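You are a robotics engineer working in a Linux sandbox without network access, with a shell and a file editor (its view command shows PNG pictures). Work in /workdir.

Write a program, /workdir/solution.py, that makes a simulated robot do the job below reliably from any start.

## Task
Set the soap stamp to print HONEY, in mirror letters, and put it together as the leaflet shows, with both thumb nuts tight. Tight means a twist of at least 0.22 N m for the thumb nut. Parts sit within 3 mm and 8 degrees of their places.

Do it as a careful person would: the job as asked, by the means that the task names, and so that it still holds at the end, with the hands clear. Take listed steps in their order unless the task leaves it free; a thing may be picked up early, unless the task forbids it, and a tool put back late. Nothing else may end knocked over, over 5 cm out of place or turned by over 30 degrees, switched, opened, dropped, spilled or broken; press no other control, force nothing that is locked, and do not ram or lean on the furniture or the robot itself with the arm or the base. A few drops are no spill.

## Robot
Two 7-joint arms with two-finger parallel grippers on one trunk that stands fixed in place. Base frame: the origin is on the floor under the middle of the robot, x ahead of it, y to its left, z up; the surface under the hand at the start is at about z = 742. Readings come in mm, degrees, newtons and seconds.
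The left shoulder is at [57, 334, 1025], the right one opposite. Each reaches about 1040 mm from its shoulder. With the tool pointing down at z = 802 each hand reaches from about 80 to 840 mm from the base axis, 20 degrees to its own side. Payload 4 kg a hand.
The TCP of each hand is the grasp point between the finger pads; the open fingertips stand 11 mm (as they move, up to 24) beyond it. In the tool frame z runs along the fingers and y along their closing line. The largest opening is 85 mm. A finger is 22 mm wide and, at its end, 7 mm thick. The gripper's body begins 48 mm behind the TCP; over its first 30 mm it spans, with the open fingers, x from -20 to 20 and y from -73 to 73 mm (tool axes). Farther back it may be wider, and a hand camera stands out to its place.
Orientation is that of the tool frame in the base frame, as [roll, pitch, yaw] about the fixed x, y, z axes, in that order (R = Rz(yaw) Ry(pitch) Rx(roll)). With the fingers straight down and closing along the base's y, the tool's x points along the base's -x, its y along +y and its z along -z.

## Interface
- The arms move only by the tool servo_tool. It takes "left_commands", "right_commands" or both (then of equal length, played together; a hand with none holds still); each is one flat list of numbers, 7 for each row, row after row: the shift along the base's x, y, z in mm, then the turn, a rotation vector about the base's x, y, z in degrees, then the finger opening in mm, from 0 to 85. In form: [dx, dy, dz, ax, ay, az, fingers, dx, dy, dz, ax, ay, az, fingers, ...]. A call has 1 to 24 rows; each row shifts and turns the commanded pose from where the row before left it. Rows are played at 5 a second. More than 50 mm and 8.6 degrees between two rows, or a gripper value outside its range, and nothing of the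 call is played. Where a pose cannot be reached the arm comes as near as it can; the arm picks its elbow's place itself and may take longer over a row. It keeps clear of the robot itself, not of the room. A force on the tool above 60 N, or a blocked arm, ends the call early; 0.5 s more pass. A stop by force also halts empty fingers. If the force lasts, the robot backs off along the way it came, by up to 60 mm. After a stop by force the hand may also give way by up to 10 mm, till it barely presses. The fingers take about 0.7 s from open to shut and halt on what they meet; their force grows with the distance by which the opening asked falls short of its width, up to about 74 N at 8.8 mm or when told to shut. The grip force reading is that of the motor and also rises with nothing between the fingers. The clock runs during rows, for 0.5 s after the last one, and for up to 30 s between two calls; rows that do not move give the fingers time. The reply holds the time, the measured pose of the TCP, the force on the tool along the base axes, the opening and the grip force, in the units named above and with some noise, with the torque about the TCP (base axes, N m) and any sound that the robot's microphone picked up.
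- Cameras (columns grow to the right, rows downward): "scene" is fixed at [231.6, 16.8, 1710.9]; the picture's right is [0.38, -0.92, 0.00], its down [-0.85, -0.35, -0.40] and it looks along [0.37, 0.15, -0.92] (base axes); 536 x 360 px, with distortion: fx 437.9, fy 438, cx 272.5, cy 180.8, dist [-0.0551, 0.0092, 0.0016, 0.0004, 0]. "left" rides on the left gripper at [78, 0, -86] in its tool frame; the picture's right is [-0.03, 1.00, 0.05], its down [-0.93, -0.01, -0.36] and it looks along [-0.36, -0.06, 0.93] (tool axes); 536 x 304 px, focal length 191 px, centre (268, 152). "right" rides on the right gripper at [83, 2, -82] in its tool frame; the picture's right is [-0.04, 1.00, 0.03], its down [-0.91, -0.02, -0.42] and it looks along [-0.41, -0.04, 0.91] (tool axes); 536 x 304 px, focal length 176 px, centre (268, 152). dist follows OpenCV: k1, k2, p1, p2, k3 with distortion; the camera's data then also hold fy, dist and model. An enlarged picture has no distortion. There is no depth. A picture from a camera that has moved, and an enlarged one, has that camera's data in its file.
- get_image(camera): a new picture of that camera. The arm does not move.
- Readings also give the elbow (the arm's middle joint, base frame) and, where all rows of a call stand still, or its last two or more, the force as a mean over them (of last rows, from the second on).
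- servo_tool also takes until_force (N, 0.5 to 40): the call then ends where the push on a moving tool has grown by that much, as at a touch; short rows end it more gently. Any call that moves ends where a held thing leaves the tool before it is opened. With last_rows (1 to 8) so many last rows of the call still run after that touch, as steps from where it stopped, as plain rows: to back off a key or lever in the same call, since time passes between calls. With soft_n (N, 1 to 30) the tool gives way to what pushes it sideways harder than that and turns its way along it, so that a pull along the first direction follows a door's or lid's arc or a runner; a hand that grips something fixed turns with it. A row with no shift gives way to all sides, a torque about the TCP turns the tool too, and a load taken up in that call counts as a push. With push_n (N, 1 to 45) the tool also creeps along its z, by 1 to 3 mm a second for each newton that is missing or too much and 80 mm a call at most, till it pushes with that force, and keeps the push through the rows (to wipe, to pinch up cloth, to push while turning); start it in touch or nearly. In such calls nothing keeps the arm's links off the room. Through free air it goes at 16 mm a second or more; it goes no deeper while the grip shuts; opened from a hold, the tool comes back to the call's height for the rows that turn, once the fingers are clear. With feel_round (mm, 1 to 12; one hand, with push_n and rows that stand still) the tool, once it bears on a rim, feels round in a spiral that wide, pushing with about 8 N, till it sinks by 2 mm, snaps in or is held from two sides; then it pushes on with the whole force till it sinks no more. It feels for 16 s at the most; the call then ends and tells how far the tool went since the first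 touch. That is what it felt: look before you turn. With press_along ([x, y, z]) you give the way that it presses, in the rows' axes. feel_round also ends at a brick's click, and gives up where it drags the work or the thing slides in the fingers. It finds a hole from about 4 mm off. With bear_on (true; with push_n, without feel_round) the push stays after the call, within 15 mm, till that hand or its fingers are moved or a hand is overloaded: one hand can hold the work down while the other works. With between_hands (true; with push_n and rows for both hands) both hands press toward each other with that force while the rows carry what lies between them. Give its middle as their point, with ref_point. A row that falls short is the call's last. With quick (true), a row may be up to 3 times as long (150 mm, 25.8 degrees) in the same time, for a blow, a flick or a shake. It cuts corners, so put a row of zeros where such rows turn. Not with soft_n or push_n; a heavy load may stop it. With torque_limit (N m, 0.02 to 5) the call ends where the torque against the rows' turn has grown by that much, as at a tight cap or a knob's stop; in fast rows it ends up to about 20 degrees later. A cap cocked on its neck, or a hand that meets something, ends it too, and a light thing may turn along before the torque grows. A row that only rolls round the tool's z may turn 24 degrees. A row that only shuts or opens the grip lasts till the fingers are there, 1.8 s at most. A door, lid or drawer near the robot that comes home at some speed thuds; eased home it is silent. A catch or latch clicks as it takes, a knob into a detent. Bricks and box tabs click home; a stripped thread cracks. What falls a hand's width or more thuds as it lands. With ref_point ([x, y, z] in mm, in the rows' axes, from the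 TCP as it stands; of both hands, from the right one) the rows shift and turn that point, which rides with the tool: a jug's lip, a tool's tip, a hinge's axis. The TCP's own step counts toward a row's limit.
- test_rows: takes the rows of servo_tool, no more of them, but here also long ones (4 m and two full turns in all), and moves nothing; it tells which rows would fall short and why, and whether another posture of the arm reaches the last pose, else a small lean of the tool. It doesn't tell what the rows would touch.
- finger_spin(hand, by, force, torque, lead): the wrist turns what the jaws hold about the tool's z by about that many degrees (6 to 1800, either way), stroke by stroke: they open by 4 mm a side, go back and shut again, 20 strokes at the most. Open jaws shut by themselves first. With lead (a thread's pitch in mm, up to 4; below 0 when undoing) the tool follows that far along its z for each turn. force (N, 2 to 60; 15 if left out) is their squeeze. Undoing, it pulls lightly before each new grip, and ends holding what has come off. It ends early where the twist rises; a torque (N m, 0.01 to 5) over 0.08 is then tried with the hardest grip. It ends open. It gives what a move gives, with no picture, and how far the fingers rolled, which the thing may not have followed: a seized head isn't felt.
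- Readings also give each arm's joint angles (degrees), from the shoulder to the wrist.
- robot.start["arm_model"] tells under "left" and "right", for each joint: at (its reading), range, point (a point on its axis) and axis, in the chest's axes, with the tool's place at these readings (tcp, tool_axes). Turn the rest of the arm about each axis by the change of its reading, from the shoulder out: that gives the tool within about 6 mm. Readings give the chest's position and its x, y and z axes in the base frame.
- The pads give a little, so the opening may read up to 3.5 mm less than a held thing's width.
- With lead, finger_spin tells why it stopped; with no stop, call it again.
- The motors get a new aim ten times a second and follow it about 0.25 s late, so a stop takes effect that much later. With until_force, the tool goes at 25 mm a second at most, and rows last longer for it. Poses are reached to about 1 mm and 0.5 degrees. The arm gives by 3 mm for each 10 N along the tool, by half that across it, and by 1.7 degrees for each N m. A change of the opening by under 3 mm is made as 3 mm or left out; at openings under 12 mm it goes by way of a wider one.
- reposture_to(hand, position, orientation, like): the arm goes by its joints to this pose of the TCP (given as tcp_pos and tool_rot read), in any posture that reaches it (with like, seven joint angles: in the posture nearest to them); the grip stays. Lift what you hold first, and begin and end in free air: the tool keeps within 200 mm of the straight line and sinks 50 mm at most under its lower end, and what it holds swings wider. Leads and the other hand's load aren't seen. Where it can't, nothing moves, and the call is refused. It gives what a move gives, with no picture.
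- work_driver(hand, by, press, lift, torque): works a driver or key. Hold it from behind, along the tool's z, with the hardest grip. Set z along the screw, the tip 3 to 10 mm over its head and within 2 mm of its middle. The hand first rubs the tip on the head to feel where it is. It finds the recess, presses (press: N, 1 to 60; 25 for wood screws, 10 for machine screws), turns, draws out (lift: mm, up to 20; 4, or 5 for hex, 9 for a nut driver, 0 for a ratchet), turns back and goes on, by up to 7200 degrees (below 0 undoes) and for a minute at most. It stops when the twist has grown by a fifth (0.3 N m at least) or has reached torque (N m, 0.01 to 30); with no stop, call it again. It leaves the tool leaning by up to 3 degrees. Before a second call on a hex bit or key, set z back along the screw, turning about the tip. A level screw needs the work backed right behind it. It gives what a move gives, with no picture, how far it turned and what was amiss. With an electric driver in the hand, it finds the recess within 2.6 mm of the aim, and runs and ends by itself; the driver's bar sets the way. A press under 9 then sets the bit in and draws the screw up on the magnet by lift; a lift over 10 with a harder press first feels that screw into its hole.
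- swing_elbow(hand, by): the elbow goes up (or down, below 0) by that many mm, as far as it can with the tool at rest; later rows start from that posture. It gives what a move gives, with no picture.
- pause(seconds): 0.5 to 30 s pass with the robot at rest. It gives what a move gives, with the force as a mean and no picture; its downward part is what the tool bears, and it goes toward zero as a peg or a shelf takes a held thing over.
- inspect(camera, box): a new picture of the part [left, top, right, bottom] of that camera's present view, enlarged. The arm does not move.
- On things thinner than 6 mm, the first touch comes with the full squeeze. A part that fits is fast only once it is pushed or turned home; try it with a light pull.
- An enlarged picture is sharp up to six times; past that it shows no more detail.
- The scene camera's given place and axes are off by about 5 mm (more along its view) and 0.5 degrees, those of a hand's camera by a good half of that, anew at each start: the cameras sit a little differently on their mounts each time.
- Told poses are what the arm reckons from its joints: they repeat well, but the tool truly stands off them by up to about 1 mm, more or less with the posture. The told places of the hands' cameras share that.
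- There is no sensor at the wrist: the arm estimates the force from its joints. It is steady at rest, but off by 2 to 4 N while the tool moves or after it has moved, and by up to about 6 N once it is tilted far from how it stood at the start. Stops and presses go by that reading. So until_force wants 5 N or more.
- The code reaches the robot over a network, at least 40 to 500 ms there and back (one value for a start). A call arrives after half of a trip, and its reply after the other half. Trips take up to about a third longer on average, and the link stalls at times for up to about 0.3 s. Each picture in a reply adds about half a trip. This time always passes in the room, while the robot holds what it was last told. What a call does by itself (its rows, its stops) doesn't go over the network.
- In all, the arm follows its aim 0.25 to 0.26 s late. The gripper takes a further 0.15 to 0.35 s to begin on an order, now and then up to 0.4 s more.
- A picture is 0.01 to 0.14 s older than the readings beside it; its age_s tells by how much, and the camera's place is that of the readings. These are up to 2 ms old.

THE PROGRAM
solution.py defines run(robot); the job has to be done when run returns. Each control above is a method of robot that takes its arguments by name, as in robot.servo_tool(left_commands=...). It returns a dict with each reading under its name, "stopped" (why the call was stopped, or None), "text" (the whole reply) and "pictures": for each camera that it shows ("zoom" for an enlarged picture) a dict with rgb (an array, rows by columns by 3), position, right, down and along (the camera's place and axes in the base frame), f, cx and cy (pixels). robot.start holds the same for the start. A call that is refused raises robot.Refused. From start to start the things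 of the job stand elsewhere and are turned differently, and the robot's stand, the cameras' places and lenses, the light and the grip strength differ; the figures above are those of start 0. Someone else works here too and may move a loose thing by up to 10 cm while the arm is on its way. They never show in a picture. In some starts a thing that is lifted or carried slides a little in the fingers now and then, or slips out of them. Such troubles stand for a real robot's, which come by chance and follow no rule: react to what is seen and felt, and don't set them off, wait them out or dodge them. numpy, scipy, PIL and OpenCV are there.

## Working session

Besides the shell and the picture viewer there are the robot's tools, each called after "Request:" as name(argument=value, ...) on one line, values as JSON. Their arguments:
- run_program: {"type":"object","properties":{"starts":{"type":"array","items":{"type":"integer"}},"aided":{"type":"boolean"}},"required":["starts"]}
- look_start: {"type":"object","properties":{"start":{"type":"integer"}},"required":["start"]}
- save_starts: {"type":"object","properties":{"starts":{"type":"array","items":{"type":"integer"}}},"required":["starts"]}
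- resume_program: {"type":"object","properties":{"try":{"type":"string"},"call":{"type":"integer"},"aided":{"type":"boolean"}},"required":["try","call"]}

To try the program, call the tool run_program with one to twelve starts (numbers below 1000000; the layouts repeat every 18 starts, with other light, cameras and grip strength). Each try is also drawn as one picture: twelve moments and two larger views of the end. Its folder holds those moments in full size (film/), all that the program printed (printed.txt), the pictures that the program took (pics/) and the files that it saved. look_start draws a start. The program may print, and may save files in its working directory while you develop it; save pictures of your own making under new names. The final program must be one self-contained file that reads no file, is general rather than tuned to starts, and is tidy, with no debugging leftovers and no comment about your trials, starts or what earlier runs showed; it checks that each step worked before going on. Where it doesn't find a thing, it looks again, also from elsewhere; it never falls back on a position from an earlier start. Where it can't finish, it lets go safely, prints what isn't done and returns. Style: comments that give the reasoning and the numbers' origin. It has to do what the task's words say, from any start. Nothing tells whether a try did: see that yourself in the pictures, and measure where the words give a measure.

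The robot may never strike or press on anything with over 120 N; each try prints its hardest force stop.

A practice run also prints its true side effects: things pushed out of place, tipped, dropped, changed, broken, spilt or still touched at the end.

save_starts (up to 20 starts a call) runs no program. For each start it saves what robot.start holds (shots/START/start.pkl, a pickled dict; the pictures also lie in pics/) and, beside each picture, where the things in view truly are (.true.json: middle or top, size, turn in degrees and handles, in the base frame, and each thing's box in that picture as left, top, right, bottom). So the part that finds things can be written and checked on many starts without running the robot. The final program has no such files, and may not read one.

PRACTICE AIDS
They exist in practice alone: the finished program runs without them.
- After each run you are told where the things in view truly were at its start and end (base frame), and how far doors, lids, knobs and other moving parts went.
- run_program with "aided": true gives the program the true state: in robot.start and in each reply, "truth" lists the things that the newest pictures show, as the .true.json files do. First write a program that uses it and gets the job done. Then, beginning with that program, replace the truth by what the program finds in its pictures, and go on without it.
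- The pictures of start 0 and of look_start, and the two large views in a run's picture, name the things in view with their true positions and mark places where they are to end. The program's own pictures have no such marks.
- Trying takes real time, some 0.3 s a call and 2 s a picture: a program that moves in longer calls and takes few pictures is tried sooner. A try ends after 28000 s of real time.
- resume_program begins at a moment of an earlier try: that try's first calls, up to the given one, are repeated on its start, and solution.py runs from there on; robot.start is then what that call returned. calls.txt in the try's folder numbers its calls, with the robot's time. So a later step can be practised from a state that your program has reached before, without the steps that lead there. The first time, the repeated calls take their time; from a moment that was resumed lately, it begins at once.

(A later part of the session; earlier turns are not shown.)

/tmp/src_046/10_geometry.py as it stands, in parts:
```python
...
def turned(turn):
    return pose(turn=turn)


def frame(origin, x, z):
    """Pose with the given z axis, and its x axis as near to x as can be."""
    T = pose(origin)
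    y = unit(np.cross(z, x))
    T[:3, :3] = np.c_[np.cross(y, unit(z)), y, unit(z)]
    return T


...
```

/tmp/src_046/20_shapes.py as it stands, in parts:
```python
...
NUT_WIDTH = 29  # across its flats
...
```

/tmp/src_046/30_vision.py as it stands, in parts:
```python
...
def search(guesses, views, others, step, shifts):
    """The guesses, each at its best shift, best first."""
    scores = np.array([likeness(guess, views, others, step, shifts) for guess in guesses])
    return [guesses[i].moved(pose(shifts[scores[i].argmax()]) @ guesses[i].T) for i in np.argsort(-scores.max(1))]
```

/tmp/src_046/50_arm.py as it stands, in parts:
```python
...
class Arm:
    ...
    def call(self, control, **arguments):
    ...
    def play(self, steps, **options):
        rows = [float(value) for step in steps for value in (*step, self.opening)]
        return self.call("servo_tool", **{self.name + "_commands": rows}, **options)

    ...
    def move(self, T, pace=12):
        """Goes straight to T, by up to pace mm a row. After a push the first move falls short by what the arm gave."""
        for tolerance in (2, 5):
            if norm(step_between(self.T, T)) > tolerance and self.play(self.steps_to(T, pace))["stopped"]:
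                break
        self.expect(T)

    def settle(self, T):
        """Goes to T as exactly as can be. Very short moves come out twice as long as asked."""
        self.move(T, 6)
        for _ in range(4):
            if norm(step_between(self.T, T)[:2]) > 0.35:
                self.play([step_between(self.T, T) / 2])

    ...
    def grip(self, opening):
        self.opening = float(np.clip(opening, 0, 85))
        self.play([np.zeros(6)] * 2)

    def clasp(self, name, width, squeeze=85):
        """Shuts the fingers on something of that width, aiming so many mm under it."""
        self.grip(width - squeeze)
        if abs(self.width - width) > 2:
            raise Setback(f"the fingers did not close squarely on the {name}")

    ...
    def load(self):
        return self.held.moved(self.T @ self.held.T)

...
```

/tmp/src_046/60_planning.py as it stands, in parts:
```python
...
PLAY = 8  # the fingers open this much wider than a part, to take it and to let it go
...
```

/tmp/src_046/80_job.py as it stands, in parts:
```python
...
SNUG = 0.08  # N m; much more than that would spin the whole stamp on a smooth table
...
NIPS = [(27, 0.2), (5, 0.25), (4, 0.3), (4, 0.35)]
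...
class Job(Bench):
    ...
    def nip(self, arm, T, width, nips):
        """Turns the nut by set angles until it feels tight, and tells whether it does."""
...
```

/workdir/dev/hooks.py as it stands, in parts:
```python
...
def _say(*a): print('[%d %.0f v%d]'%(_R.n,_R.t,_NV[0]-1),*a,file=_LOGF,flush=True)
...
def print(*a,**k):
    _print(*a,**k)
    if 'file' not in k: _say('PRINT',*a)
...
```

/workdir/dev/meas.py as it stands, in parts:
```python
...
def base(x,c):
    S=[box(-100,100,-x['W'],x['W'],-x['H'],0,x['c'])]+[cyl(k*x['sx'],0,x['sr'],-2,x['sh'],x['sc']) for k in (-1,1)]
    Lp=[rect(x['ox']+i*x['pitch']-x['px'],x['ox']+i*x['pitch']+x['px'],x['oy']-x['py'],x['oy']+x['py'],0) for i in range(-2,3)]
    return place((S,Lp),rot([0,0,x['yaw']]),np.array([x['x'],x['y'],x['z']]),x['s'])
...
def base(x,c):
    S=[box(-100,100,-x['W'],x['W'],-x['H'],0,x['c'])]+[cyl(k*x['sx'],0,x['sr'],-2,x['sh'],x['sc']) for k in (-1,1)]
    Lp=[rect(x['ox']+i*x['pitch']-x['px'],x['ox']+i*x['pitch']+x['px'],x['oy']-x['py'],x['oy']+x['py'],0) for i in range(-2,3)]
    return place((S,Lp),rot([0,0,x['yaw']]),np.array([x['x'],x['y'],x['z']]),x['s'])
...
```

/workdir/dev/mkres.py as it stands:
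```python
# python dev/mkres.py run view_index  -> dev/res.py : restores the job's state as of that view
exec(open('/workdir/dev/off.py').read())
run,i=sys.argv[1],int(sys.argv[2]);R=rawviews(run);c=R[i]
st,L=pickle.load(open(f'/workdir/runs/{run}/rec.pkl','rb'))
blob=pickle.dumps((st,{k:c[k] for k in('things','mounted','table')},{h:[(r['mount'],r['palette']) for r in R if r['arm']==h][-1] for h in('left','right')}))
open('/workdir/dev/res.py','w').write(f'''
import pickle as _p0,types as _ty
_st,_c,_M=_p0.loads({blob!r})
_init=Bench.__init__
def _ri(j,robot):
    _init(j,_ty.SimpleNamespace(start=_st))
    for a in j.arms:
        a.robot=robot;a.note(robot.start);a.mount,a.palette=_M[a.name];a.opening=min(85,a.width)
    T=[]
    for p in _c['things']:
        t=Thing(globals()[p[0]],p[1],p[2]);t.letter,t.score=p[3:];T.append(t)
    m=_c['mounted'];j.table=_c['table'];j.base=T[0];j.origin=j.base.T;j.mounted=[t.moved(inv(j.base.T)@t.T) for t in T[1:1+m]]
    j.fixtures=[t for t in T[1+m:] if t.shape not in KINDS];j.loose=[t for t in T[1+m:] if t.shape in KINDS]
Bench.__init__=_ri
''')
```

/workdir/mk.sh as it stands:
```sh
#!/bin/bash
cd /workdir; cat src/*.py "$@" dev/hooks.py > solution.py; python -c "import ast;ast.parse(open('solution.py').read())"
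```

```bash
cd /workdir && grep -n "PLAN.*nut" runs/046_start93/log.txt | head -1; awk '/PLAN.*nut/{p=1} p' runs/046_start93/log.txt | grep -vE "^    (block|[A-Z] |type|fitt|leaf)|WAY|SITS" | cut -c1-190 | head -120
```

```text
146:[725 787 v100] PLAN right nut [ 557.  -334.3  755.7] y6.7 t0.0 s0.69 -> nut [560.3  -6.6 802.2] y14.0 t0.0 s0.00 w26.8 tilt 0/0 tip [0.  0.  7.4] final
[725 787 v100] PLAN right nut [ 557.  -334.3  755.7] y6.7 t0.0 s0.69 -> nut [560.3  -6.6 802.2] y14.0 t0.0 s0.00 w26.8 tilt 0/0 tip [0.  0.  7.4] final
[732 798 v102]   SEEN nut [ 557.9 -334.8  755.7] y8.3 t0.0 s0.53 d [ 0.9 -0.5  1.6]
[739 808 v103]   HOLD w26.8/26.8 off [-0.5  0.2 -0.2] r1.1
[749 816 v104]   SLIDE [-0.1 -0. ] r0.0
[749 816 v104]   SEEK d [ 0.3 -0.1 -0.1] 4.19 max 0.4
[757 821 v105]   SLIDE [-0. -0.] r0.0
[757 821 v105]   BASE d [ 0.3 -0.1 -0. ]
[761 827 v105]   LOWER 12 short 1.4 [0.2 0.1] F [-2.2, -2.1, 4.9]
[770 836 v107]   SEEN nut [560.2  -6.7 802.2] y13.4 t0.0 s0.47 d [-0.6 -0.1 -0.6]
[780 899 v107]   reply finger_spin {'hand': 'right', 'by': 720, 'force': 20, 'torque': 0.08, 'lead': 1}  | fingers rolled: 720.0 | strokes: 5
[785 962 v107]   reply finger_spin {'hand': 'right', 'by': 720, 'force': 20, 'torque': 0.08, 'lead': 1}  | fingers rolled: 720.0 | strokes: 5
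[790 1025 v107]   reply finger_spin {'hand': 'right', 'by': 720, 'force': 20, 'torque': 0.08, 'lead': 1}  | fingers rolled: 720.0 | strokes: 5
[795 1053 v107]   reply finger_spin {'hand': 'right', 'by': 720, 'force': 20, 'torque': 0.08, 'lead': 1} the twist at the wrist rose to the torque asked for | fingers rolled: 71.0 | strokes:
[798 1062 v107]   NIP [  1.9  -0.2  -0.3   0.3  -0.1 -26.4] w 26.8 27.1 F [1.0, 0.7, 6.4] Tz 0.19 grip 38.9
[799 1066 v107]   NIP [ 0.4  0.2 -0.3  0.1 -0.  -5. ] w 27.1 27.1 F [0.1, 1.0, 8.3] Tz 0.11 grip 39.0
[800 1070 v107]   NIP [ 0.3  0.3  0.  -0.2  0.  -4.2] w 27.1 27.1 F [-0.1, -0.2, 11.4] Tz 0.19 grip 39.0
[801 1074 v107]   NIP [-0.3 -0.1 -0.4  0.3 -0.3 -3.7] w 27.1 27.1 F [-0.3, 0.9, 13.7] Tz 0.3 grip 39.1
[802 1077 v107]   NIP [-1.  -1.1  0.  -0.   0.3 -0.4] w 27.1 27.1 F [2.5, 2.1, 1.0] Tz 0.14 grip 38.5
[811 1081 v108]   SEEK d [ -2.8 -10.2  -8. ] 3.36 max 24.2
[817 1097 v108]   CLASP right 46.4/46.2 F 38.7 tilt 0 [622.8 -35.2 789.9]
[825 1104 v109]   SEEK d [2.7 9.  7.8] 3.69 max 22.6
[831 1125 v109]   LOWER 8 short 1.1 [-0.1  0.6] F [3.1, 1.5, 7.6]
[832 1127 v109]   CLASP right 6.8/7.2 F 19.3 tilt 56 [691.9 -57.8 810.2]
[839 1143 v109]   NIP [-0.6 -3.2 -0.1 -0.2 -0.1 79.6] w 26.8 27.1 F [-2.0, 1.5, 11.7] Tz 0.15 grip 39.2
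[840 1146 v109]   NIP [ 0.   0.1 -0.1 -0.1 -0.   0.4] w 27.1 27.1 F [2.6, -2.6, 1.4] Tz 0.1 grip 38.9
[843 1164 v109]   reply finger_spin {'hand': 'left', 'by': 720, 'force': 20, 'torque': 0.08, 'lead': 1} the twist at the wrist rose to the torque asked for | fingers rolled: 38.0 | strokes: 
[846 1173 v109]   NIP [  1.4   1.5  -0.6  -0.1  -0.3 -26.4] w 27.1 27.1 F [-3.5, -1.8, 6.5] Tz 0.26 grip 39.0
[847 1177 v109]   NIP [ 0.2 -0.2 -0.3  0.1  0.1 -5. ] w 27.1 27.1 F [-3.1, -0.5, 9.0] Tz 0.27 grip 38.6
[848 1181 v109]   NIP [ 0.  -0.1 -0.2 -0.3 -0.2 -4.1] w 27.1 27.6 F [-4.7, -0.9, 11.9] Tz 0.24 grip 38.9
[849 1185 v109]   NIP [-0.1 -0.6 -0.9  0.4  0.2 -4. ] w 27.6 27.6 F [-3.3, -1.5, 12.9] Tz 0.28 grip 39.2
[850 1188 v109]   NIP [-0.1  2.1  0.2  0.2  0.1 -0.4] w 27.6 27.6 F [1.0, -4.2, 1.8] Tz 0.07 grip 38.5
[862 1206 v110]   SEEK d [-0.4  0.6 -0.3] 3.84 max 1.2
[862 1206 v110] PRINT Looking again: the thumb nut does not get tight.
[1043 1299 v126]   SEEK d [ 0.1  0.8 -0.2] 3.56 max 1.2
[1043 1299 v126] STOCK table 740.3 size 0.925 wall 548
    base [626.1 -25.3 768. ] y-16.7 t0.0 s3.56
    nut [560.4  -5.5 794.7] y-43.4 t0.0 s0.75
    nut [ 605.1 -174.2  755.7] y-8.5 t0.0 s0.69
[1050 1346 v126]   NIP [ 0.8  0.9 -0.5 -0.4  0.  79.6] w 27.1 26.8 F [-1.0, 1.9, 10.6] Tz 0.13 grip 39.2
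[1051 1349 v126]   NIP [ 0.  -0.2  0.   0.2  0.1  0.1] w 26.8 26.8 F [2.3, 1.8, 2.3] Tz 0.18 grip 38.5
[1054 1366 v126]   reply finger_spin {'hand': 'left', 'by': 720, 'force': 20, 'torque': 0.08, 'lead': 1} the twist at the wrist rose to the torque asked for | fingers rolled: 42.0 | strokes:
[1057 1376 v126]   NIP [ -0.1  -0.8  -0.7   0.1  -0.2 -26.5] w 26.8 27.1 F [2.9, -0.4, 7.2] Tz 0.46 grip 39.1
[1058 1378 v126]   NIP [-0.5  0.6 -0.2  0.   0.1 -0.4] w 27.1 27.1 F [3.3, -1.9, 1.0] Tz 0.22 grip 38.5
[1067 1383 v127]   SEEK d [-1.6 -2.  -1.9] 4.18 max 6.0
[1067 1383 v127] NUT 2311.0
[1067 1383 v127] PLAN right nut [ 605.1 -174.2  755.7] y21.5 t0.0 s0.69 -> nut [689.3 -49.1 802.2] y11.4 t0.0 s0.00 w26.8 tilt 0/0 tip [0.  0.  7.4] final
[1075 1401 v129]   SEEN nut [ 606.1 -174.8  755.7] y21.1 t0.0 s0.64 d [ 1.  -0.6 -0.5]
[1082 1411 v130]   HOLD w26.8/26.8 off [0.4 0.2 0.6] r0.8
[1090 1418 v131]   SLIDE [-0. -0.] r0.0
[1090 1418 v131]   SEEK d [ 0.3 -1.2  1. ] 1.81 max 2.8
[1096 1423 v132]   SLIDE [-0. -0.] r0.0
[1096 1423 v132]   BASE d [ 0.6 -0.2  0. ]
[1103 1431 v132]   LOWER 12 short 1.8 [0.2 0.1] F [-0.8, -2.1, 8.4]
[1112 1441 v134]   SEEN nut [689.5 -49.4 802.2] y12.6 t0.0 s0.58 d [-0.7 -0.2  1. ]
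[1119 1510 v134]   reply finger_spin {'hand': 'right', 'by': 720, 'force': 20, 'torque': 0.08, 'lead': 1}  | fingers rolled: 720.0 | strokes: 6
[1122 1572 v134]   reply finger_spin {'hand': 'right', 'by': 720, 'force': 20, 'torque': 0.08, 'lead': 1}  | fingers rolled: 720.0 | strokes: 6
[1127 1637 v134]   reply finger_spin {'hand': 'right', 'by': 720, 'force': 20, 'torque': 0.08, 'lead': 1}  | fingers rolled: 720.0 | strokes: 6
[1132 1656 v134]   reply finger_spin {'hand': 'right', 'by': 720, 'force': 20, 'torque': 0.08, 'lead': 1} the twist at the wrist rose to the torque asked for | fingers rolled: 69.0 | strokes
[1135 1665 v134]   NIP [  0.4  -0.9   0.   -0.1  -0.1 -26.5] w 26.8 27.1 F [-0.8, -2.0, 7.0] Tz 0.19 grip 38.4
[1136 1669 v134]   NIP [ 0.4  0.1 -0.2  0.3 -0.1 -5.1] w 27.1 27.1 F [0.6, -1.6, 8.7] Tz 0.3 grip 38.9
[1137 1673 v134]   NIP [ 0.4  0.  -0.3 -0.2  0.  -4.2] w 27.1 27.1 F [-1.2, -2.8, 11.6] Tz 0.23 grip 39.1
[1138 1677 v134]   NIP [ 0.1 -0.1 -0.5  0.2 -0.1 -3.9] w 27.1 27.6 F [-2.0, -2.9, 14.4] Tz 0.14 grip 38.7
[1139 1680 v134]   NIP [-1.3  0.1  0.2 -0.   0.2 -0.3] w 27.6 27.6 F [2.2, -1.9, 0.2] Tz -0.05 grip 39.2
[1148 1684 v135]   SEEK d [ 0.  5. -5.] 3.37 max 13.7
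[1154 1701 v135]   CLASP right 46.4/46.2 F 38.7 tilt 0 [625.1 -21.7 789.6]
[1162 1707 v136]   SEEK d [ 1. -5.  5.] 3.99 max 13.7
[1169 1729 v136]   CLASP left 27.1/26.8 F 17.6 tilt 40 [555.2  -2.1 815.7]
[1176 1747 v136]   NIP [-0.4  1.7  0.  -0.2 -0.3 79.8] w 26.8 26.8 F [-1.7, -3.2, 12.0] Tz -0.08 grip 38.6
[1177 1750 v136]   NIP [-0.2 -0.9  0.  -0.   0.1  0.5] w 26.8 26.8 F [1.8, -0.7, -1.7] Tz -0.07 grip 39.0
[1183 1770 v136]   reply finger_spin {'hand': 'right', 'by': 720, 'force': 20, 'torque': 0.08, 'lead': 1} the twist at the wrist rose to the torque asked for | fingers rolled: 48.0 | strokes
[1186 1780 v136]   NIP [  1.   -0.1  -0.2   0.   -0.1 -26.2] w 26.8 27.1 F [0.1, -0.4, 6.1] Tz 0.31 grip 38.5
[1187 1784 v136]   NIP [ 0.3 -0.2 -0.2 -0.  -0.3 -5.2] w 27.1 27.6 F [-1.1, -1.4, 9.9] Tz 0.27 grip 38.8
[1188 1788 v136]   NIP [ 0.2 -0.2 -0.3  0.1 -0.  -4. ] w 27.6 27.6 F [-2.0, -1.6, 12.1] Tz 0.2 grip 38.7
[1189 1791 v136]   NIP [ 0.5  0.  -0.2 -0.2  0.1 -4.4] w 27.6 27.6 F [-2.3, -1.9, 12.8] Tz 0.14 grip 39.0
[1190 1794 v136]   NIP [-0.6 -0.9 -0.1  0.   0.1 -0.4] w 27.6 27.6 F [3.6, -1.0, 3.0] Tz -0.08 grip 39.1
[1199 1810 v137]   SEEK d [-2. -1. -1.] 3.42 max 3.9
[1199 1810 v137] PRINT Looking again: the thumb nut does not get tight.
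[1380 1904 v153]   SEEK d [0.8 1.1 0.2] 4.03 max 1.7
[1380 1904 v153] STOCK table 740.3 size 0.925 wall 548
    base [624.8 -27.3 768. ] y-19.4 t0.0 s4.03
    nut [689.9 -49.8 794.4] y9.1 t0.0 s0.73
[1387 1950 v153]   NIP [ 0.7  4.1 -1.1 -0.2 -0.4 79.8] w 26.8 27.1 F [-0.3, -0.9, 12.1] Tz -0.14 grip 38.5
[1388 1954 v153]   NIP [-2.  -1.1  0.2  0.1  0.5  0.3] w 27.1 27.1 F [2.5, 1.1, -0.9] Tz -0.06 grip 38.6
[1393 1969 v153]   reply finger_spin {'hand': 'right', 'by': 720, 'force': 20, 'torque': 0.08, 'lead': 1} the twist at the wrist rose to the torque asked for | fingers rolled: 2.0 | strokes:
[1396 1978 v153]   NIP [  2.5  -2.2   0.   -0.2  -0.5 -26.5] w 26.8 27.1 F [-0.9, -2.0, 8.3] Tz 0.15 grip 38.5
[1397 1981 v153]   NIP [ 0.1  0.  -0.2 -0.  -0.3 -4.8] w 27.1 27.1 F [1.6, -1.3, 10.7] Tz 0.13 grip 38.7
[1398 1985 v153]   NIP [ 0.3 -0.1 -0.1  0.1  0.2 -4.4] w 27.1 27.1 F [0.6, -1.5, 11.3] Tz 0.12 grip 38.6
[1399 1989 v153]   NIP [ 0.3 -0.1 -0.4  0.   0.  -3.5] w 27.1 27.1 F [-0.9, -2.9, 14.4] Tz 0.13 grip 38.8
[1400 1992 v153]   NIP [-1.2 -0.9  0.2 -0.  -0.  -0.5] w 27.1 27.1 F [3.9, -0.9, -0.7] Tz 0.01 grip 38.8
[1409 1996 v154]   SEEK d [-3.  0. -2.] 0.21 max 5.9
[1409 1996 v154] PRINT Looking again: the thumb nut does not get tight.
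[1590 2089 v170]   SEEK d [  8.2 -54.5  49. ] 4.48 max 136.2
[1590 2089 v170] STOCK table 740.3 size 0.925 wall 548
    base [630.  -81.8 768. ] y27.7 t0.0 s4.48
    nut [690.7 -49.6 794.4] y25.2 t0.0 s0.68
[1597 2136 v170]   NIP [ 1.3  2.5 -1.   0.  -0.8 79.6] w 27.1 27.6 F [0.0, -0.1, 12.0] Tz -0.13 grip 38.5
[1598 2140 v170]   NIP [-2.3 -1.4  0.  -0.2  0.5  0.3] w 27.6 27.6 F [0.8, 2.5, 3.1] Tz 0.05 grip 38.6
[1600 2152 v170]   reply finger_spin {'hand': 'right', 'by': 720, 'force': 20, 'torque': 0.08, 'lead': 1} the twist at the wrist rose to the torque asked for | fingers rolled: 1.0 | strokes:
[1603 2162 v170]   NIP [  2.4  -1.9  -0.5   0.1  -0.3 -26.5] w 27.1 27.1 F [0.7, 0.3, 6.9] Tz 0.05 grip 39.3
[1604 2166 v170]   NIP [ 0.2  0.  -0.3  0.1  0.  -4.8] w 27.1 27.1 F [0.3, 0.3, 10.4] Tz 0.21 grip 39.0
[1605 2170 v170]   NIP [ 0.4  0.3 -0.2 -0.2 -0.2 -4. ] w 27.1 27.1 F [-0.3, -0.8, 12.3] Tz 0.13 grip 38.8
[1606 2174 v170]   NIP [-0.1  0.  -0.4  0.4 -0.3 -4.2] w 27.1 27.6 F [2.0, -1.3, 12.0] Tz 0.14 grip 38.8
[1607 2177 v170]   NIP [-1.9 -0.4  0.1 -0.2  0.6 -0.2] w 27.6 27.6 F [2.3, -2.5, 2.5] Tz -0.01 grip 38.4
[1616 2181 v171]   SEEK d [  0.6  21.  -28. ] 0.22 max 69.0
[1622 2197 v171] PRINT Looking again: the fingers did not close squarely on the stamp.
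[1804 2289 v187]   SEEK d [ 46.9 -56.7  78.9] 3.95 max 196.7
[1804 2289 v187] STOCK table 740.3 size 0.925 wall 548
    base [ 677.5 -117.4  768. ] y78.5 t0.0 s3.95
    nut [691.1 -50.4 794.5] y74.8 t0.0 s0.73
[1811 2336 v187]   NIP [-0.1  3.  -2.5  0.2 -0.1 79.9] w 27.1 27.1 F [0.4, -0.4, 9.9] Tz -0.16 grip 38.3
[1812 2339 v187]   NIP [-0.8 -2.   0.1 -0.2  0.4  0.5] w 27.1 26.8 F [-0.6, 2.3, 0.2] Tz -0.01 grip 38.9
[1818 2356 v187]   reply finger_spin {'hand': 'right', 'by': 720, 'force': 20, 'torque': 0.08, 'lead': 1} the twist at the wrist rose to the torque asked for | fingers rolled: 0.0 | strokes:
[1821 2365 v187]   NIP [  0.6   0.9  -0.4   0.3   0.1 -26.4] w 26.8 27.1 F [0.8, -1.5, 7.6] Tz 0.08 grip 38.9
[1822 2369 v187]   NIP [ 0.8  0.1 -0.1 -0.1 -0.2 -4.8] w 27.1 27.1 F [0.4, 0.0, 9.5] Tz 0.31 grip 39.5
[1823 2373 v187]   NIP [ 0.2  0.2 -0.1  0.1 -0.3 -4. ] w 27.1 27.1 F [-0.4, -1.2, 12.8] Tz 0.28 grip 39.1
[1824 2377 v187]   NIP [ 0.2  0.2 -0.3  0.1 -0.  -3.9] w 27.1 27.1 F [2.1, 1.1, 12.0] Tz 0.22 grip 38.9
[1825 2380 v187]   NIP [-1.9 -1.2  0.2 -0.1  0.5 -0.2] w 27.1 27.1 F [0.0, 1.9, 0.6] Tz 0.13 grip 38.6
[1832 2384 v188]   SEEK d [7. 2. 4.] 0.33 max 14.2
[1837 2402 v188]   LOWER 8 short 3.1 [1.2 0.2] F [-1.2, 0.0, 7.1]
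[1837 2402 v188] PRINT Looking again: the fingers met something on their way to the stamp.
```

```bash
cd /workdir; grep -n "" runs/046_start93/calls.txt | sed -n '1165,1200p' | cut -c1-170
```

```text
1165:1165 1721.4 s servo_tool
1166:1166 1724.4 s servo_tool
1167:1167 1726.2 s servo_tool
1168:1168 1727.8 s servo_tool
1169:1169 1729.4 s servo_tool
1170:1170 1733.2 s reposture_to
1171:1171 1735.0 s servo_tool
1172:1172 1738.0 s servo_tool
1173:1173 1739.8 s servo_tool
1174:1174 1741.4 s servo_tool
1175:1175 1743.2 s servo_tool
1176:1176 1747.1 s servo_tool
1177:1177 1750.1 s servo_tool
1178:1178 1751.9 s servo_tool
1179:1179 1752.7 s servo_tool
1180:1180 1753.5 s servo_tool
1181:1181 1754.3 s servo_tool
1182:1182 1755.1 s servo_tool
1183:1183 1770.2 s finger_spin
1184:1184 1774.6 s servo_tool
1185:1185 1776.0 s servo_tool
1186:1186 1779.9 s servo_tool
1187:1187 1783.7 s servo_tool
1188:1188 1787.6 s servo_tool
1189:1189 1791.4 s servo_tool
1190:1190 1794.4 s servo_tool
1191:1191 1795.8 s servo_tool
1192:1192 1797.6 s servo_tool
1193:1193 1799.0 s servo_tool
1194:1194 1801.6 s servo_tool
1195:1195 1809.1 s reposture_to
1196:1196 1810.2 s pause
1197:1197 1810.3 s inspect
1198:1198 1810.5 s inspect
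1199:1199 1810.7 s inspect
1200:1200 1815.9 s servo_tool
```

```bash
cd /workdir && for d in runs/03[3-9]* runs/046*; do [ -f $d/log.txt ] && grep -E "NIP|NUT" $d/log.txt | awk -v d=${d#runs/} '/NIP/{match($0,/NIP \[[^]]*\]/);s=substr($0,RSTART+5,RLENGTH-6);n=split(s,a," ");match($0,/Tz [^ ]*/);t=substr($0,RSTART+3,RLENGTH-3);match($0,/ w [^ ]* [^ ]*/);split(substr($0,RSTART+3,RLENGTH-3),w," ");if(!w0)w0=w[1];o=o sprintf("%.0f/%s(%+.1f) ",a[n],t,w[2]-w0);g=$NF;next} /NUT/{print d,"g",g,"w",w0,o;o="";w0=0}'; done | sort -k3 -n | cut -c1-200 | head -70
```

```text
035_start64 g 36.6 w 29.2 -26/0.53(+0.4) -1/0.04(+0.4) 
035_start64 g 36.9 w 29.2 -26/0.52(+0.4) -1/0.3(+0.4) 
034_start56 g 37.2 w 27.4 -26/0.62(+0.0) -1/0.16(+0.3) 
034_start56 g 37.2 w 27.4 -26/0.69(+0.3) -0/0.33(+0.3) 
046_start93 g 38.5 w 26.8 -26/0.19(+0.3) -5/0.11(+0.3) -4/0.19(+0.3) -4/0.3(+0.3) -0/0.14(+0.3) 80/0.15(+0.3) 0/0.1(+0.3) -26/0.26(+0.3) -5/0.27(+0.3) -4/0.24(+0.8) -4/0.28(+0.8) -0/0.07(+0.8) 80/0.13
046_start73 g 39.0 w 30.7 -26/0.55(+0.7) -1/0.19(+0.7) 
046_start73 g 39.5 w 30.7 -26/0.3(+0.0) -5/0.32(+0.0) -4/0.64(+0.7) -1/0.08(+0.7) 
046_start75 g 40.8 w 26.9 -26/0.6(+0.0) -1/0.31(+0.0) 
046_start75 g 40.9 w 27.2 -26/0.41(-0.3) -1/0.2(-0.3) 
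035_start65 g 42.6 w 27.1 -26/0.38(+0.0) -1/0.0(+0.0) 
038_start69 g 42.9 w 28.1 -26/0.45(+0.0) -1/-0.06(+0.0) 
038_start69 g 42.9 w 28.5 -26/0.43(+0.0) -1/-0.18(+0.0) 
035_start65 g 43.2 w 27.1 -26/0.44(+0.0) -1/-0.09(+0.0) 
038_start72 g 47.8 w 29.7 -26/0.35(+0.0) -0/0.29(+0.0) 
038_start72 g 48.1 w 29.7 -26/0.61(+0.0) -1/0.32(+0.0) 
046_start91 g 49.6 w 30.8 -26/0.46(+0.0) -1/0.04(+0.0) 
046_start91 g 49.8 w 30.8 -26/0.73(+0.0) -1/0.05(+0.0) 
046_start82 g 58.6 w 29.3 -26/0.34(-0.5) -1/-0.13(-0.5) 
046_start82 g 59.0 w 29.3 -26/0.85(+0.0) -1/0.24(+0.0) 
034_start54 g 61.2 w 29.6 -26/0.59(-0.5) -1/-0.46(-0.5) 
038_start71 g 61.7 w 30.4 -26/0.48(+0.0) -1/0.42(+0.0) 
035_start63 g 62.1 w 30.4 -26/0.34(+0.0) -1/0.02(+0.0) 
035_start63 g 62.2 w 30.4 -26/0.6(+0.4) -1/0.26(+0.4) 
034_start54 g 62.3 w 29.1 -26/0.37(+0.0) -1/-0.27(+0.0) 
038_start71 g 62.4 w 30.4 -26/0.47(+0.0) -1/0.49(+0.0) 
035_start67 g 65.6 w 29.5 -26/0.61(+0.5) -1/0.35(+0.5) 
035_start67 g 66.0 w 29.5 -26/0.79(+0.5) -1/0.38(+0.5) 
034_start58 g 67.7 w 27.6 -26/0.43(+0.5) -1/0.08(+0.5) 
034_start58 g 67.8 w 27.6 -26/0.42(+0.5) -1/0.23(+0.5) 
046_start89 g 68.2 w 30.4 -26/0.53(+0.0) -0/0.32(+0.0) 
039_start78 g 68.7 w 28.4 -26/0.58(-0.3) -1/0.24(-0.3) 
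039_start78 g 68.9 w 28.1 -26/0.48(+0.0) -0/0.24(+0.0) 
046_start89 g 68.9 w 30.4 -26/0.54(+0.4) -1/0.46(+0.4) 
035_start61 g 69.4 w 29.9 -26/0.66(+0.0) -1/0.03(+0.0) 
035_start61 g 69.8 w 29.9 -26/0.48(+0.0) -1/-0.17(+0.0) 
039_start77 g 71.2 w 27.5 -26/0.39(+0.0) -1/0.48(+0.0) 
039_start77 g 71.2 w 28.1 -26/0.54(+0.0) -0/0.68(+0.0) 
038_start68 g 75.1 w 28.4 -26/0.44(+0.0) -1/0.51(+0.0) 
038_start70 g 75.4 w 27.7 -26/0.75(+0.0) -1/0.21(+0.0) 
038_start70 g 75.8 w 27.7 -26/0.82(+0.0) -1/0.23(+0.0) 
039_start74 g 75.8 w 27.2 -26/0.55(+0.0) -1/0.2(+0.0) 
039_start74 g 75.9 w 27.2 -26/0.67(+0.0) -1/-0.06(+0.0) 
038_start68 g 76.0 w 28.4 -26/0.76(+0.0) -1/0.34(+0.0) 
034_start57 g 78.4 w 26.7 -26/0.32(+0.0) -5/0.38(+0.0) -1/0.0(+0.0) 80/0.02(+0.0) 0/0.03(+0.0) -26/0.41(+0.0) -1/0.11(+0.0) 
034_start57 g 78.8 w 26.7 -26/0.37(+0.4) -0/0.24(+0.4) 80/0.03(+0.0) -0/0.06(+0.0) -26/0.34(+0.4) -1/0.17(+0.4) 
034_start60 g 79.8 w 28.4 -26/0.39(+0.0) -1/-0.1(+0.0) 
034_start60 g 80.0 w 28.1 -26/0.3(+0.3) -5/0.5(+0.3) -1/0.06(+0.3) 
039_start76 g 87.9 w 27.6 -26/0.31(+0.0) -5/0.45(+0.4) -0/0.02(+0.4) 80/0.12(+0.0) 0/0.13(+0.0) -26/0.48(+0.0) -1/-0.14(+0.0) 
039_start76 g 88.1 w 27.6 -26/0.26(+0.0) -5/0.35(+0.0) -1/0.24(+0.0) 80/0.04(+0.4) -0/0.04(+0.4) -26/0.49(+0.0) -1/0.3(+0.0) 
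034_start59 g 91.0 w 27.6 -26/0.44(+0.0) -1/0.25(+0.0) 
034_start59 g 91.4 w 27.6 -26/0.23(+0.0) -5/0.38(+0.0) -1/0.2(+0.0) 
038_start66 g 96.9 w 30.4 -27/0.61(+0.0) -0/0.56(+0.0) 
038_start66 g 97.3 w 30.4 -26/0.03(+0.0) -5/0.97(+0.0) -1/-0.31(+0.0) 80/-0.03(+0.8) -0/-0.01(+0.8) -27/-0.22(+0.8) -5/-0.08(+0.8) -4/0.33(+0.4) -0/-0.49(+0.4) 
```

```bash
cd /workdir && python - <<'E'
import pickle,numpy as np
st,L=pickle.load(open('runs/046_start93/rec.pkl','rb'))
for n,name,k,r in L:
    if 832<=n<=853 or 1170<=n<=1193:
        h='left' if n<1000 else 'right'
        print(n,name,{a:b for a,b in k.items() if a in('push_n','until_force')},r[h+'_torque'],r[h+'_wrist_force'],r[h+'_gripper_width'],r[h+'_grasp_force'],r[h+'_tool_rot'][2],r[h+'_tcp_pos'])
print([r['text'] for n,name,k,r in L if n==1196][0])
print([r['text'] for n,name,k,r in L if n==1190][0][-300:])
E
```

```text
832 servo_tool {} [0.18, 0.02, 0.06] [0.3, -1.1, 0.6] 52.8 0.0 59.7 [459.9, 378.9, 1009.9]
833 reposture_to {} [0.17, 0.33, 0.15] [2.4, -1.3, 0.5] 52.8 0.1 -31.1 [561.0, -8.2, 873.8]
834 servo_tool {} [0.23, 0.28, 0.17] [2.1, -1.7, 0.9] 34.8 0.0 -31.0 [560.8, -7.8, 874.2]
835 servo_tool {'until_force': 8} [0.28, 0.15, 0.02] [1.7, -1.7, 1.1] 34.8 0.0 -31.0 [560.5, -7.7, 839.6]
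836 servo_tool {'until_force': 8} [0.11, 0.11, 0.12] [1.1, -0.7, 0.6] 34.8 0.1 -31.5 [561.1, -7.4, 824.9]
837 servo_tool {'until_force': 8} [0.2, 0.22, 0.07] [2.2, -1.2, 1.0] 34.8 0.2 -31.0 [560.3, -8.1, 819.3]
838 servo_tool {} [0.03, 0.36, 0.15] [2.5, 2.1, 1.9] 26.8 38.8 -31.0 [561.1, -7.0, 819.1]
839 servo_tool {'push_n': 11.639999999999999} [0.05, 0.3, 0.15] [-2.0, 1.5, 11.7] 27.1 39.2 48.6 [560.5, -10.2, 819.0]
840 servo_tool {'push_n': 1} [0.02, 0.33, 0.1] [2.6, -2.6, 1.4] 27.1 38.9 49.0 [560.5, -10.1, 818.9]
841 servo_tool {} [0.15, 0.24, 0.12] [1.3, -0.6, 0.6] 34.8 0.0 49.0 [560.8, -7.7, 817.8]
842 servo_tool {} [0.28, 0.2, 0.07] [1.0, -0.5, 0.1] 34.8 0.1 49.0 [560.5, -7.9, 821.6]
843 finger_spin {} [0.19, 0.14, 0.01] [0.8, -0.9, 0.1] 40.0 0.1 64.0 [559.0, -10.7, 822.2]
844 servo_tool {} [0.38, -0.15, 0.16] [-0.2, -1.8, -0.7] 35.2 0.0 -26.2 [560.8, -7.3, 818.6]
845 servo_tool {} [0.13, -0.04, 0.09] [-1.3, -4.1, 0.3] 27.1 38.8 -26.3 [559.5, -9.7, 819.1]
846 servo_tool {'push_n': 7.76} [0.14, -0.05, 0.26] [-3.5, -1.8, 6.5] 27.1 39.0 -52.7 [560.9, -8.2, 818.5]
847 servo_tool {'push_n': 9.75} [0.2, 0.05, 0.27] [-3.1, -0.5, 9.0] 27.1 38.6 -57.7 [561.1, -8.4, 818.2]
848 servo_tool {'push_n': 11.58} [0.27, -0.01, 0.24] [-4.7, -0.9, 11.9] 27.6 38.9 -61.8 [561.1, -8.5, 818.0]
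849 servo_tool {'push_n': 13.614999999999998} [0.13, -0.05, 0.28] [-3.3, -1.5, 12.9] 27.6 39.2 -65.8 [561.0, -9.1, 817.1]
850 servo_tool {'push_n': 1} [0.18, -0.2, 0.07] [1.0, -4.2, 1.8] 27.6 38.5 -66.2 [560.9, -7.0, 817.3]
851 servo_tool {} [0.18, 0.16, 0.11] [1.6, -0.5, 1.2] 35.2 0.1 -66.2 [560.8, -6.7, 819.6]
852 servo_tool {} [0.23, 0.45, -0.01] [2.8, -1.8, -0.5] 35.2 0.0 -66.2 [561.3, -6.9, 889.7]
853 servo_tool {} [0.23, 0.42, -0.01] [2.8, -1.8, -0.5] 35.2 0.1 -66.2 [561.4, -7.0, 889.2]
1170 reposture_to {} [0.43, -0.01, -0.17] [1.0, -1.7, 2.5] 85.2 0.1 26.4 [690.3, -48.2, 873.5]
1171 servo_tool {} [0.36, -0.02, -0.18] [0.5, -1.1, 2.4] 34.8 0.0 26.4 [690.7, -49.4, 874.4]
1172 servo_tool {'until_force': 8} [0.35, -0.15, 0.05] [0.5, -1.7, 2.7] 34.8 0.2 26.4 [690.6, -49.2, 839.0]
1173 servo_tool {'until_force': 8} [0.07, -0.07, -0.06] [0.4, -0.6, 4.1] 34.8 0.1 26.4 [691.8, -49.5, 825.9]
1174 servo_tool {'until_force': 8} [0.04, 0.1, 0.03] [0.7, -0.2, 4.2] 34.8 0.2 26.4 [690.7, -49.5, 818.7]
1175 servo_tool {} [0.21, 0.24, -0.02] [2.0, -1.0, 3.6] 26.8 38.9 26.4 [690.9, -49.8, 818.9]
1176 servo_tool {'push_n': 11.67} [0.32, -0.06, -0.08] [-1.7, -3.2, 12.0] 26.8 38.6 106.2 [690.5, -48.1, 818.9]
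1177 servo_tool {'push_n': 1} [0.31, 0.05, -0.07] [1.8, -0.7, -1.7] 26.8 39.0 106.7 [690.3, -49.0, 818.9]
1178 servo_tool {} [0.08, 0.05, -0.12] [1.0, -0.4, 3.2] 35.2 0.1 106.7 [690.4, -49.0, 819.0]
1179 servo_tool {} [0.27, -0.01, -0.29] [0.3, -1.1, 1.6] 35.2 0.0 106.7 [690.3, -49.1, 823.5]
1180 servo_tool {} [0.37, -0.04, -0.13] [0.1, -1.8, 3.1] 35.2 0.0 106.7 [690.7, -49.7, 821.9]
1181 servo_tool {} [0.23, -0.04, -0.09] [-0.1, -0.7, 3.3] 35.2 0.0 106.7 [691.9, -49.2, 822.1]
1182 servo_tool {} [0.19, 0.04, -0.11] [-0.2, -0.1, 3.0] 35.2 0.1 106.7 [690.6, -49.8, 820.8]
1183 finger_spin {} [0.52, -0.01, -0.09] [0.6, -2.0, 2.3] 40.8 0.1 112.4 [690.8, -50.2, 820.8]
1184 servo_tool {} [-0.05, 0.05, -0.07] [0.3, 0.4, 3.6] 34.8 0.2 22.4 [690.9, -50.5, 819.6]
1185 servo_tool {} [0.11, 0.1, -0.09] [0.4, 1.4, 3.3] 26.8 38.9 22.5 [690.3, -50.0, 819.6]
1186 servo_tool {'push_n': 7.78} [0.17, -0.01, 0.31] [0.1, -0.4, 6.1] 27.1 38.5 -3.7 [691.3, -50.1, 819.4]
1187 servo_tool {'push_n': 9.625} [0.35, 0.11, 0.27] [-1.1, -1.4, 9.9] 27.6 38.8 -8.9 [691.6, -50.3, 819.2]
1188 servo_tool {'push_n': 11.639999999999999} [0.25, 0.19, 0.2] [-2.0, -1.6, 12.1] 27.6 38.7 -12.9 [691.8, -50.5, 818.9]
1189 servo_tool {'push_n': 13.545} [0.2, 0.21, 0.14] [-2.3, -1.9, 12.8] 27.6 39.0 -17.3 [692.3, -50.5, 818.7]
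1190 servo_tool {'push_n': 1} [0.36, 0.1, -0.08] [3.6, -1.0, 3.0] 27.6 39.1 -17.7 [691.7, -51.4, 818.6]
1191 servo_tool {} [0.45, 0.17, -0.13] [0.9, -1.4, 2.5] 35.2 0.1 -17.7 [691.0, -49.8, 821.4]
1192 servo_tool {} [0.48, -0.1, -0.23] [-0.4, -1.7, 2.6] 35.2 0.1 -17.7 [690.9, -50.4, 891.7]
1193 servo_tool {} [0.48, -0.09, -0.23] [-0.3, -1.7, 2.7] 35.2 0.1 -17.7 [690.9, -50.6, 891.2]
t: 1810.2
left_tcp_pos: [460.3, 377.2, 1010.3]
left_tool_rot: [179.7, -0.1, 60.0]
left_wrist_force: [2.2, -1.6, 0.8]
left_mean force: [2.21, -1.66, 0.78]
left_torque: [0.23, 0.31, 0.07]
left_gripper_width: 35.2
left_grasp_force: 0.0
left_joint angles: [-37.8, 19.7, -41.8, 94.9, 13.7, 70.4, -66.9]
left_elbow: [164.8, 420.0, 1422.0]
right_tcp_pos: [690.9, -50.5, 891.3]
right_tool_rot: [179.9, -0.3, -17.7]
right_wrist_force: [0.2, -1.6, 2.8]
right_mean force: [0.17, -1.54, 2.72]
right_torque: [0.45, 0.0, -0.18]
right_gripper_width: 35.2
right_grasp_force: 0.1
right_joint angles: [22.8, 63.3, -5.1, 29.4, 4.8, 87.3, -43.0]
right_elbow: [407.9, -190.0, 1214.1]
chest position: [0.0, -0.1, 1024.7]
chest axes: [[1.0, 0.0, 0.0], [0.0, 1.0, 0.0], [0.0, 0.0, 1.0]]
27.6
right_grasp_force: 39.1
right_joint angles: [22.4, 65.8, -5.3, 37.1, 5.3, 77.0, -43.5]
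right_elbow: [417.0, -188.8, 1198.0]
right joints allow a turn about the tool's z of: [140.0, -230.0]
chest position: [0.1, -0.1, 1024.7]
chest axes: [[1.0, 0.0, -0.0001], [0.0, 1.0, 0.0], [0.0001, 0.0, 1.0]]
```

```bash
cd /workdir && python dev/mkres.py 046_start93 136 && ls shots/0/ && python -c "
import json,glob
d=json.load(open(glob.glob('shots/0/pics/*scene.true.json')[0]));print(str(d)[:600])" ; cat > dev/x1.py <<'E'

def _asm(j):
    left,a=j.arms; j.helper=left; left.wall=548
    T=a.T.copy(); width=NUT_WIDTH*j.base.size
    def ang(tag):
        out=[]
        for cam in ('right',):
            tr=a.robot.get_image(camera=cam)['truth']
            tr=tr if isinstance(tr,list) else sum(tr.values(),[])
            out+=[{k:v for k,v in t.items() if k not in('box','size','handles')} for t in tr if 'nut' in str(t) or 'stamp base' in str(t)]
        _say('ANG',tag,out)
    def regrip():
        unwound = a.T @ turned(-Z * a.side * 30 * round(a.joints[6] / 30))
        a.move(frame(T[:3, 3], unwound[:3, 0], -Z)); z=[a.twist]
        a.clasp("thumb nut", width); z.append(a.twist); _say('ZERO',z)
    def plain(*degs,rows=5):
        regrip()
        for d in degs:
            a.play([np.r_[0,0,0,-Z*d/rows]]*rows); _say('TURN',d,a.twist,a.width)
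        a.grip(width+PLAY); _say('ZERO',a.twist)
    def snug():
        plain(-80,rows=10)
        a.settle(frame(T[:3, 3] + 1.5 * Z, a.T[:3, 0], -Z))
        a.call("finger_spin", hand=a.name, by=720, force=20, torque=SNUG, lead=1); ang('snug')
    def spin(t):
        a.call("finger_spin", hand=a.name, by=120, force=20, torque=t, lead=1)
    a.grip(width+PLAY); ang('first')
    j.nip(a,T,width,NIPS); ang('NIPS')
    snug(); plain(27,5,4,4); ang('plain40')
    plain(30,30); ang('plain60 more')
    plain(48,rows=2); ang('fast48 more')
    snug()
    for _ in range(5): plain(10); ang('step10')
    snug(); plain(*[4]*14,rows=2); ang('14x4')
    for t in (0.22,0.3,0.5):
        plain(-80,rows=10); a.settle(frame(T[:3, 3] + 1.5 * Z, a.T[:3, 0], -Z)); spin(t); ang('spin%.2f'%t)
Job.assemble=_asm
E
./mk.sh dev/res.py dev/x1.py
```

```text
pics
start.pkl
{'time_s': 0.0, 'things': [{'name': 'stamp base', 'centre': [576.0, 135.0, 772.0], 'size': [203.0, 81.0, 61.0], 'yaw': -91.0, 'tilt': 0, 'foot_top_z': [742.0, 803.0], 'box': [237, 169, 330, 233]}, {'name': 'brass letter h block', 'centre': [680.0, 387.0, 768.0], 'size': [14.0, 22.0, 36.0], 'yaw': 153.0, 'tilt': 0, 'foot_top_z': [750.0, 785.0]}, {'name': 'brass letter o block', 'centre': [626.0, 330.0, 768.0], 'size': [14.0, 22.0, 36.0], 'yaw': 80.0, 'tilt': 0, 'foot_top_z': [750.0, 785.0], 'box': [212, 146, 223, 158]}, {'name': 'brass letter n block', 'centre': [538.0, 326.0, 768.0], 'size': [
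```

Request:
resume_program(try="046_start93", call=1185, aided=true)

```text
start 93: the program ran to its end; ended at 2021 s after 114 calls; force stops 0; side effects: none; picture: runs/047_start93/film.png
truly, at the start (base frame, mm): stamp base middle [664.0, -10.0, 767.0], turned -1.0 degrees; brass letter h block middle [768.0, 142.0, 755.0], turned 2.0 degrees; brass letter o block middle [549.0, 268.0, 746.0], turned 24.0 degrees; brass letter n block middle [634.0, 127.0, 756.0], turned -128.0 degrees; brass letter e block middle [614.0, 276.0, 763.0], turned 92.0 degrees; brass letter y block middle [752.0, 228.0, 755.0], turned 64.0 degrees; window clamp middle [733.0, -247.0, 763.0], turned 96.0 degrees; black spacer middle [575.0, -228.0, 753.0], turned 77.0 degrees; red bar guide middle [654.0, -183.0, 756.0], turned -81.0 degrees; black spacer middle [591.0, -293.0, 753.0], turned 7.0 degrees; red bar guide middle [650.0, -283.0, 756.0], turned -94.0 degrees; thumb nut middle [605.0, -175.0, 754.0], turned -130.0 degrees; thumb nut middle [557.0, -335.0, 754.0], turned 128.0 degrees; fittings board middle [659.0, -254.0, 749.0], turned -94.0 degrees; brass letter l block middle [616.0, 202.0, 763.0], turned 92.0 degrees; brass letter k block middle [615.0, 239.0, 763.0], turned -88.0 degrees
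truly, at the end (base frame, mm): stamp base middle [624.0, -28.0, 767.0], turned -19.0 degrees; brass letter h block middle [651.0, -37.0, 768.0], turned -20.0 degrees; brass letter o block middle [637.0, -32.0, 767.0], turned 161.0 degrees; brass letter n block middle [624.0, -27.0, 767.0], turned 161.0 degrees; brass letter e block middle [611.0, -23.0, 767.0], turned -19.0 degrees; brass letter y block middle [598.0, -18.0, 768.0], turned -19.0 degrees; window clamp middle [624.0, -27.0, 776.0], turned -19.0 degrees; black spacer middle [560.0, -5.0, 765.0], turned 85.0 degrees; red bar guide middle [570.0, -9.0, 785.0], turned 161.0 degrees; black spacer middle [689.0, -50.0, 765.0], turned 4.0 degrees; red bar guide middle [678.0, -46.0, 785.0], turned -19.0 degrees; thumb nut middle [689.0, -50.0, 795.0], turned 101.0 degrees; thumb nut middle [559.0, -5.0, 795.0], turned 17.0 degrees; brass letter k block middle [615.0, 239.0, 763.0], turned -88.0 degrees; brass letter l block middle [616.0, 202.0, 763.0], turned 92.0 degrees; type board middle [657.0, 222.0, 747.0], turned -88.0 degrees
Not done: thumb nut.
```

```bash
cd /workdir; cat > dev/ang.py <<'E'
import sys,re,ast
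for l in open(sys.argv[1]):
    m=re.search(r'ANG (.*?) (\[.*)',l)
    if m:
        T=ast.literal_eval(m.group(2));b=[t['yaw'] for t in T if 'base' in t['name']]
        print('\n  ==>',m.group(1),'base',b,'nuts',[(t['centre'][0],t['yaw']-(b or [0])[0]) for t in T if 'nut' in t['name']])
    elif 'NIP' in l: print('nip',re.search(r'w \S+ (\S+)',l).group(1),re.search(r'Tz (\S+)',l).group(1),end='; ')
    elif 'finger_spin' in l: print('spin',l.split('}')[1].strip()[:110],end='; ')
    else: print(l.split('] ',1)[-1].strip().replace('TURN ',''),end='; ')
E
python dev/ang.py runs/047_start93/log.txt
```

```text
  ==> first base [-19.0] nuts [(690.0, 145.0), (561.0, 37.0)]
nip 27.1 0.44; nip 27.1 0.21; 
  ==> NIPS base [-19.0] nuts [(690.0, 123.0), (561.0, 36.0)]
ZERO [-0.06, -0.05]; -80 -0.02 26.8; ZERO -0.03; spin the twist at the wrist rose to the torque asked for | fingers rolled: 48.0 | strokes: 2; 
  ==> snug base [-19.0] nuts [(690.0, 147.0), (560.0, 36.0)]
ZERO [-0.15, -0.18]; 27 0.17 27.1; 5 0.11 27.1; 4 0.21 27.6; 4 0.19 27.6; ZERO -0.1; 
  ==> plain40 base [-19.0] nuts [(690.0, 120.0), (561.0, 36.0)]
ZERO [-0.1, -0.03]; 30 0.16 27.6; 30 0.18 27.6; ZERO -0.11; 
  ==> plain60 more base [-19.0] nuts [(690.0, 118.0), (561.0, 36.0)]
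ZERO [-0.11, -0.19]; 48 0.01 26.8; ZERO -0.11; 
  ==> fast48 more base [-19.0] nuts [(690.0, 118.0), (561.0, 36.0)]
ZERO [-0.25, -0.27]; -80 -0.16 27.1; ZERO -0.15; spin the twist at the wrist rose to the torque asked for | fingers rolled: 38.0 | strokes: 2; 
  ==> snug base [-19.0] nuts [(690.0, 145.0), (560.0, 37.0)]
ZERO [-0.14, -0.16]; 10 0.14 26.8; ZERO -0.19; 
  ==> step10 base [-19.0] nuts [(690.0, 136.0), (560.0, 37.0)]
ZERO [-0.19, -0.11]; 10 0.25 26.8; ZERO -0.09; 
  ==> step10 base [-19.0] nuts [(690.0, 128.0), (560.0, 37.0)]
ZERO [-0.14, -0.06]; 10 0.3 27.1; ZERO -0.1; 
  ==> step10 base [-19.0] nuts [(690.0, 123.0), (560.0, 36.0)]
ZERO [-0.1, -0.18]; 10 0.06 27.6; ZERO -0.2; 
  ==> step10 base [-19.0] nuts [(690.0, 122.0), (560.0, 36.0)]
ZERO [-0.2, -0.2]; 10 -0.04 27.1; ZERO -0.14; 
  ==> step10 base [-19.0] nuts [(690.0, 122.0), (560.0, 36.0)]
ZERO [-0.06, -0.14]; -80 -0.15 26.8; ZERO -0.17; spin the twist at the wrist rose to the torque asked for | fingers rolled: 12.0 | strokes: 2; 
  ==> snug base [-19.0] nuts [(690.0, 149.0), (560.0, 36.0)]
ZERO [-0.08, -0.04]; 4 -0.02 27.1; 4 0.06 27.1; 4 0.16 27.1; 4 0.14 26.8; 4 0.15 26.8; 4 0.22 26.8; 4 0.16 26.8; 4 0.14 27.1; 4 0.14 27.6; 4 0.17 27.6; 4 0.12 27.6; 4 0.05 27.6; 4 -0.04 27.6; 4 -0.02 27.1; ZERO -0.07; 
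  ==> 14x4 base [-19.0] nuts [(690.0, 121.0), (560.0, 36.0)]
ZERO [-0.17, -0.21]; -80 0.04 27.1; ZERO 0.02; spin the twist at the wrist rose to the torque asked for | fingers rolled: 67.0 | strokes: 3; 
  ==> spin0.22 base [-19.0] nuts [(690.0, 130.0), (560.0, 36.0)]
ZERO [-0.12, -0.07]; -80 -0.03 26.8; ZERO -0.05; spin the twist at the wrist rose to the torque asked for | fingers rolled: 87.0 | strokes: 3; 
  ==> spin0.30 base [-20.0] nuts [(689.0, 122.0), (560.0, 36.0)]
ZERO [0.0, -0.03]; -80 -0.08 26.8; ZERO 0.02; spin | fingers rolled: 120.0 | strokes: 2; 
  ==> spin0.50 base [-19.0] nuts [(690.0, 120.0), (560.0, 36.0)]
PRINT Not done: thumb nut.; END real 1269 cpu 4 mem 93; 
```

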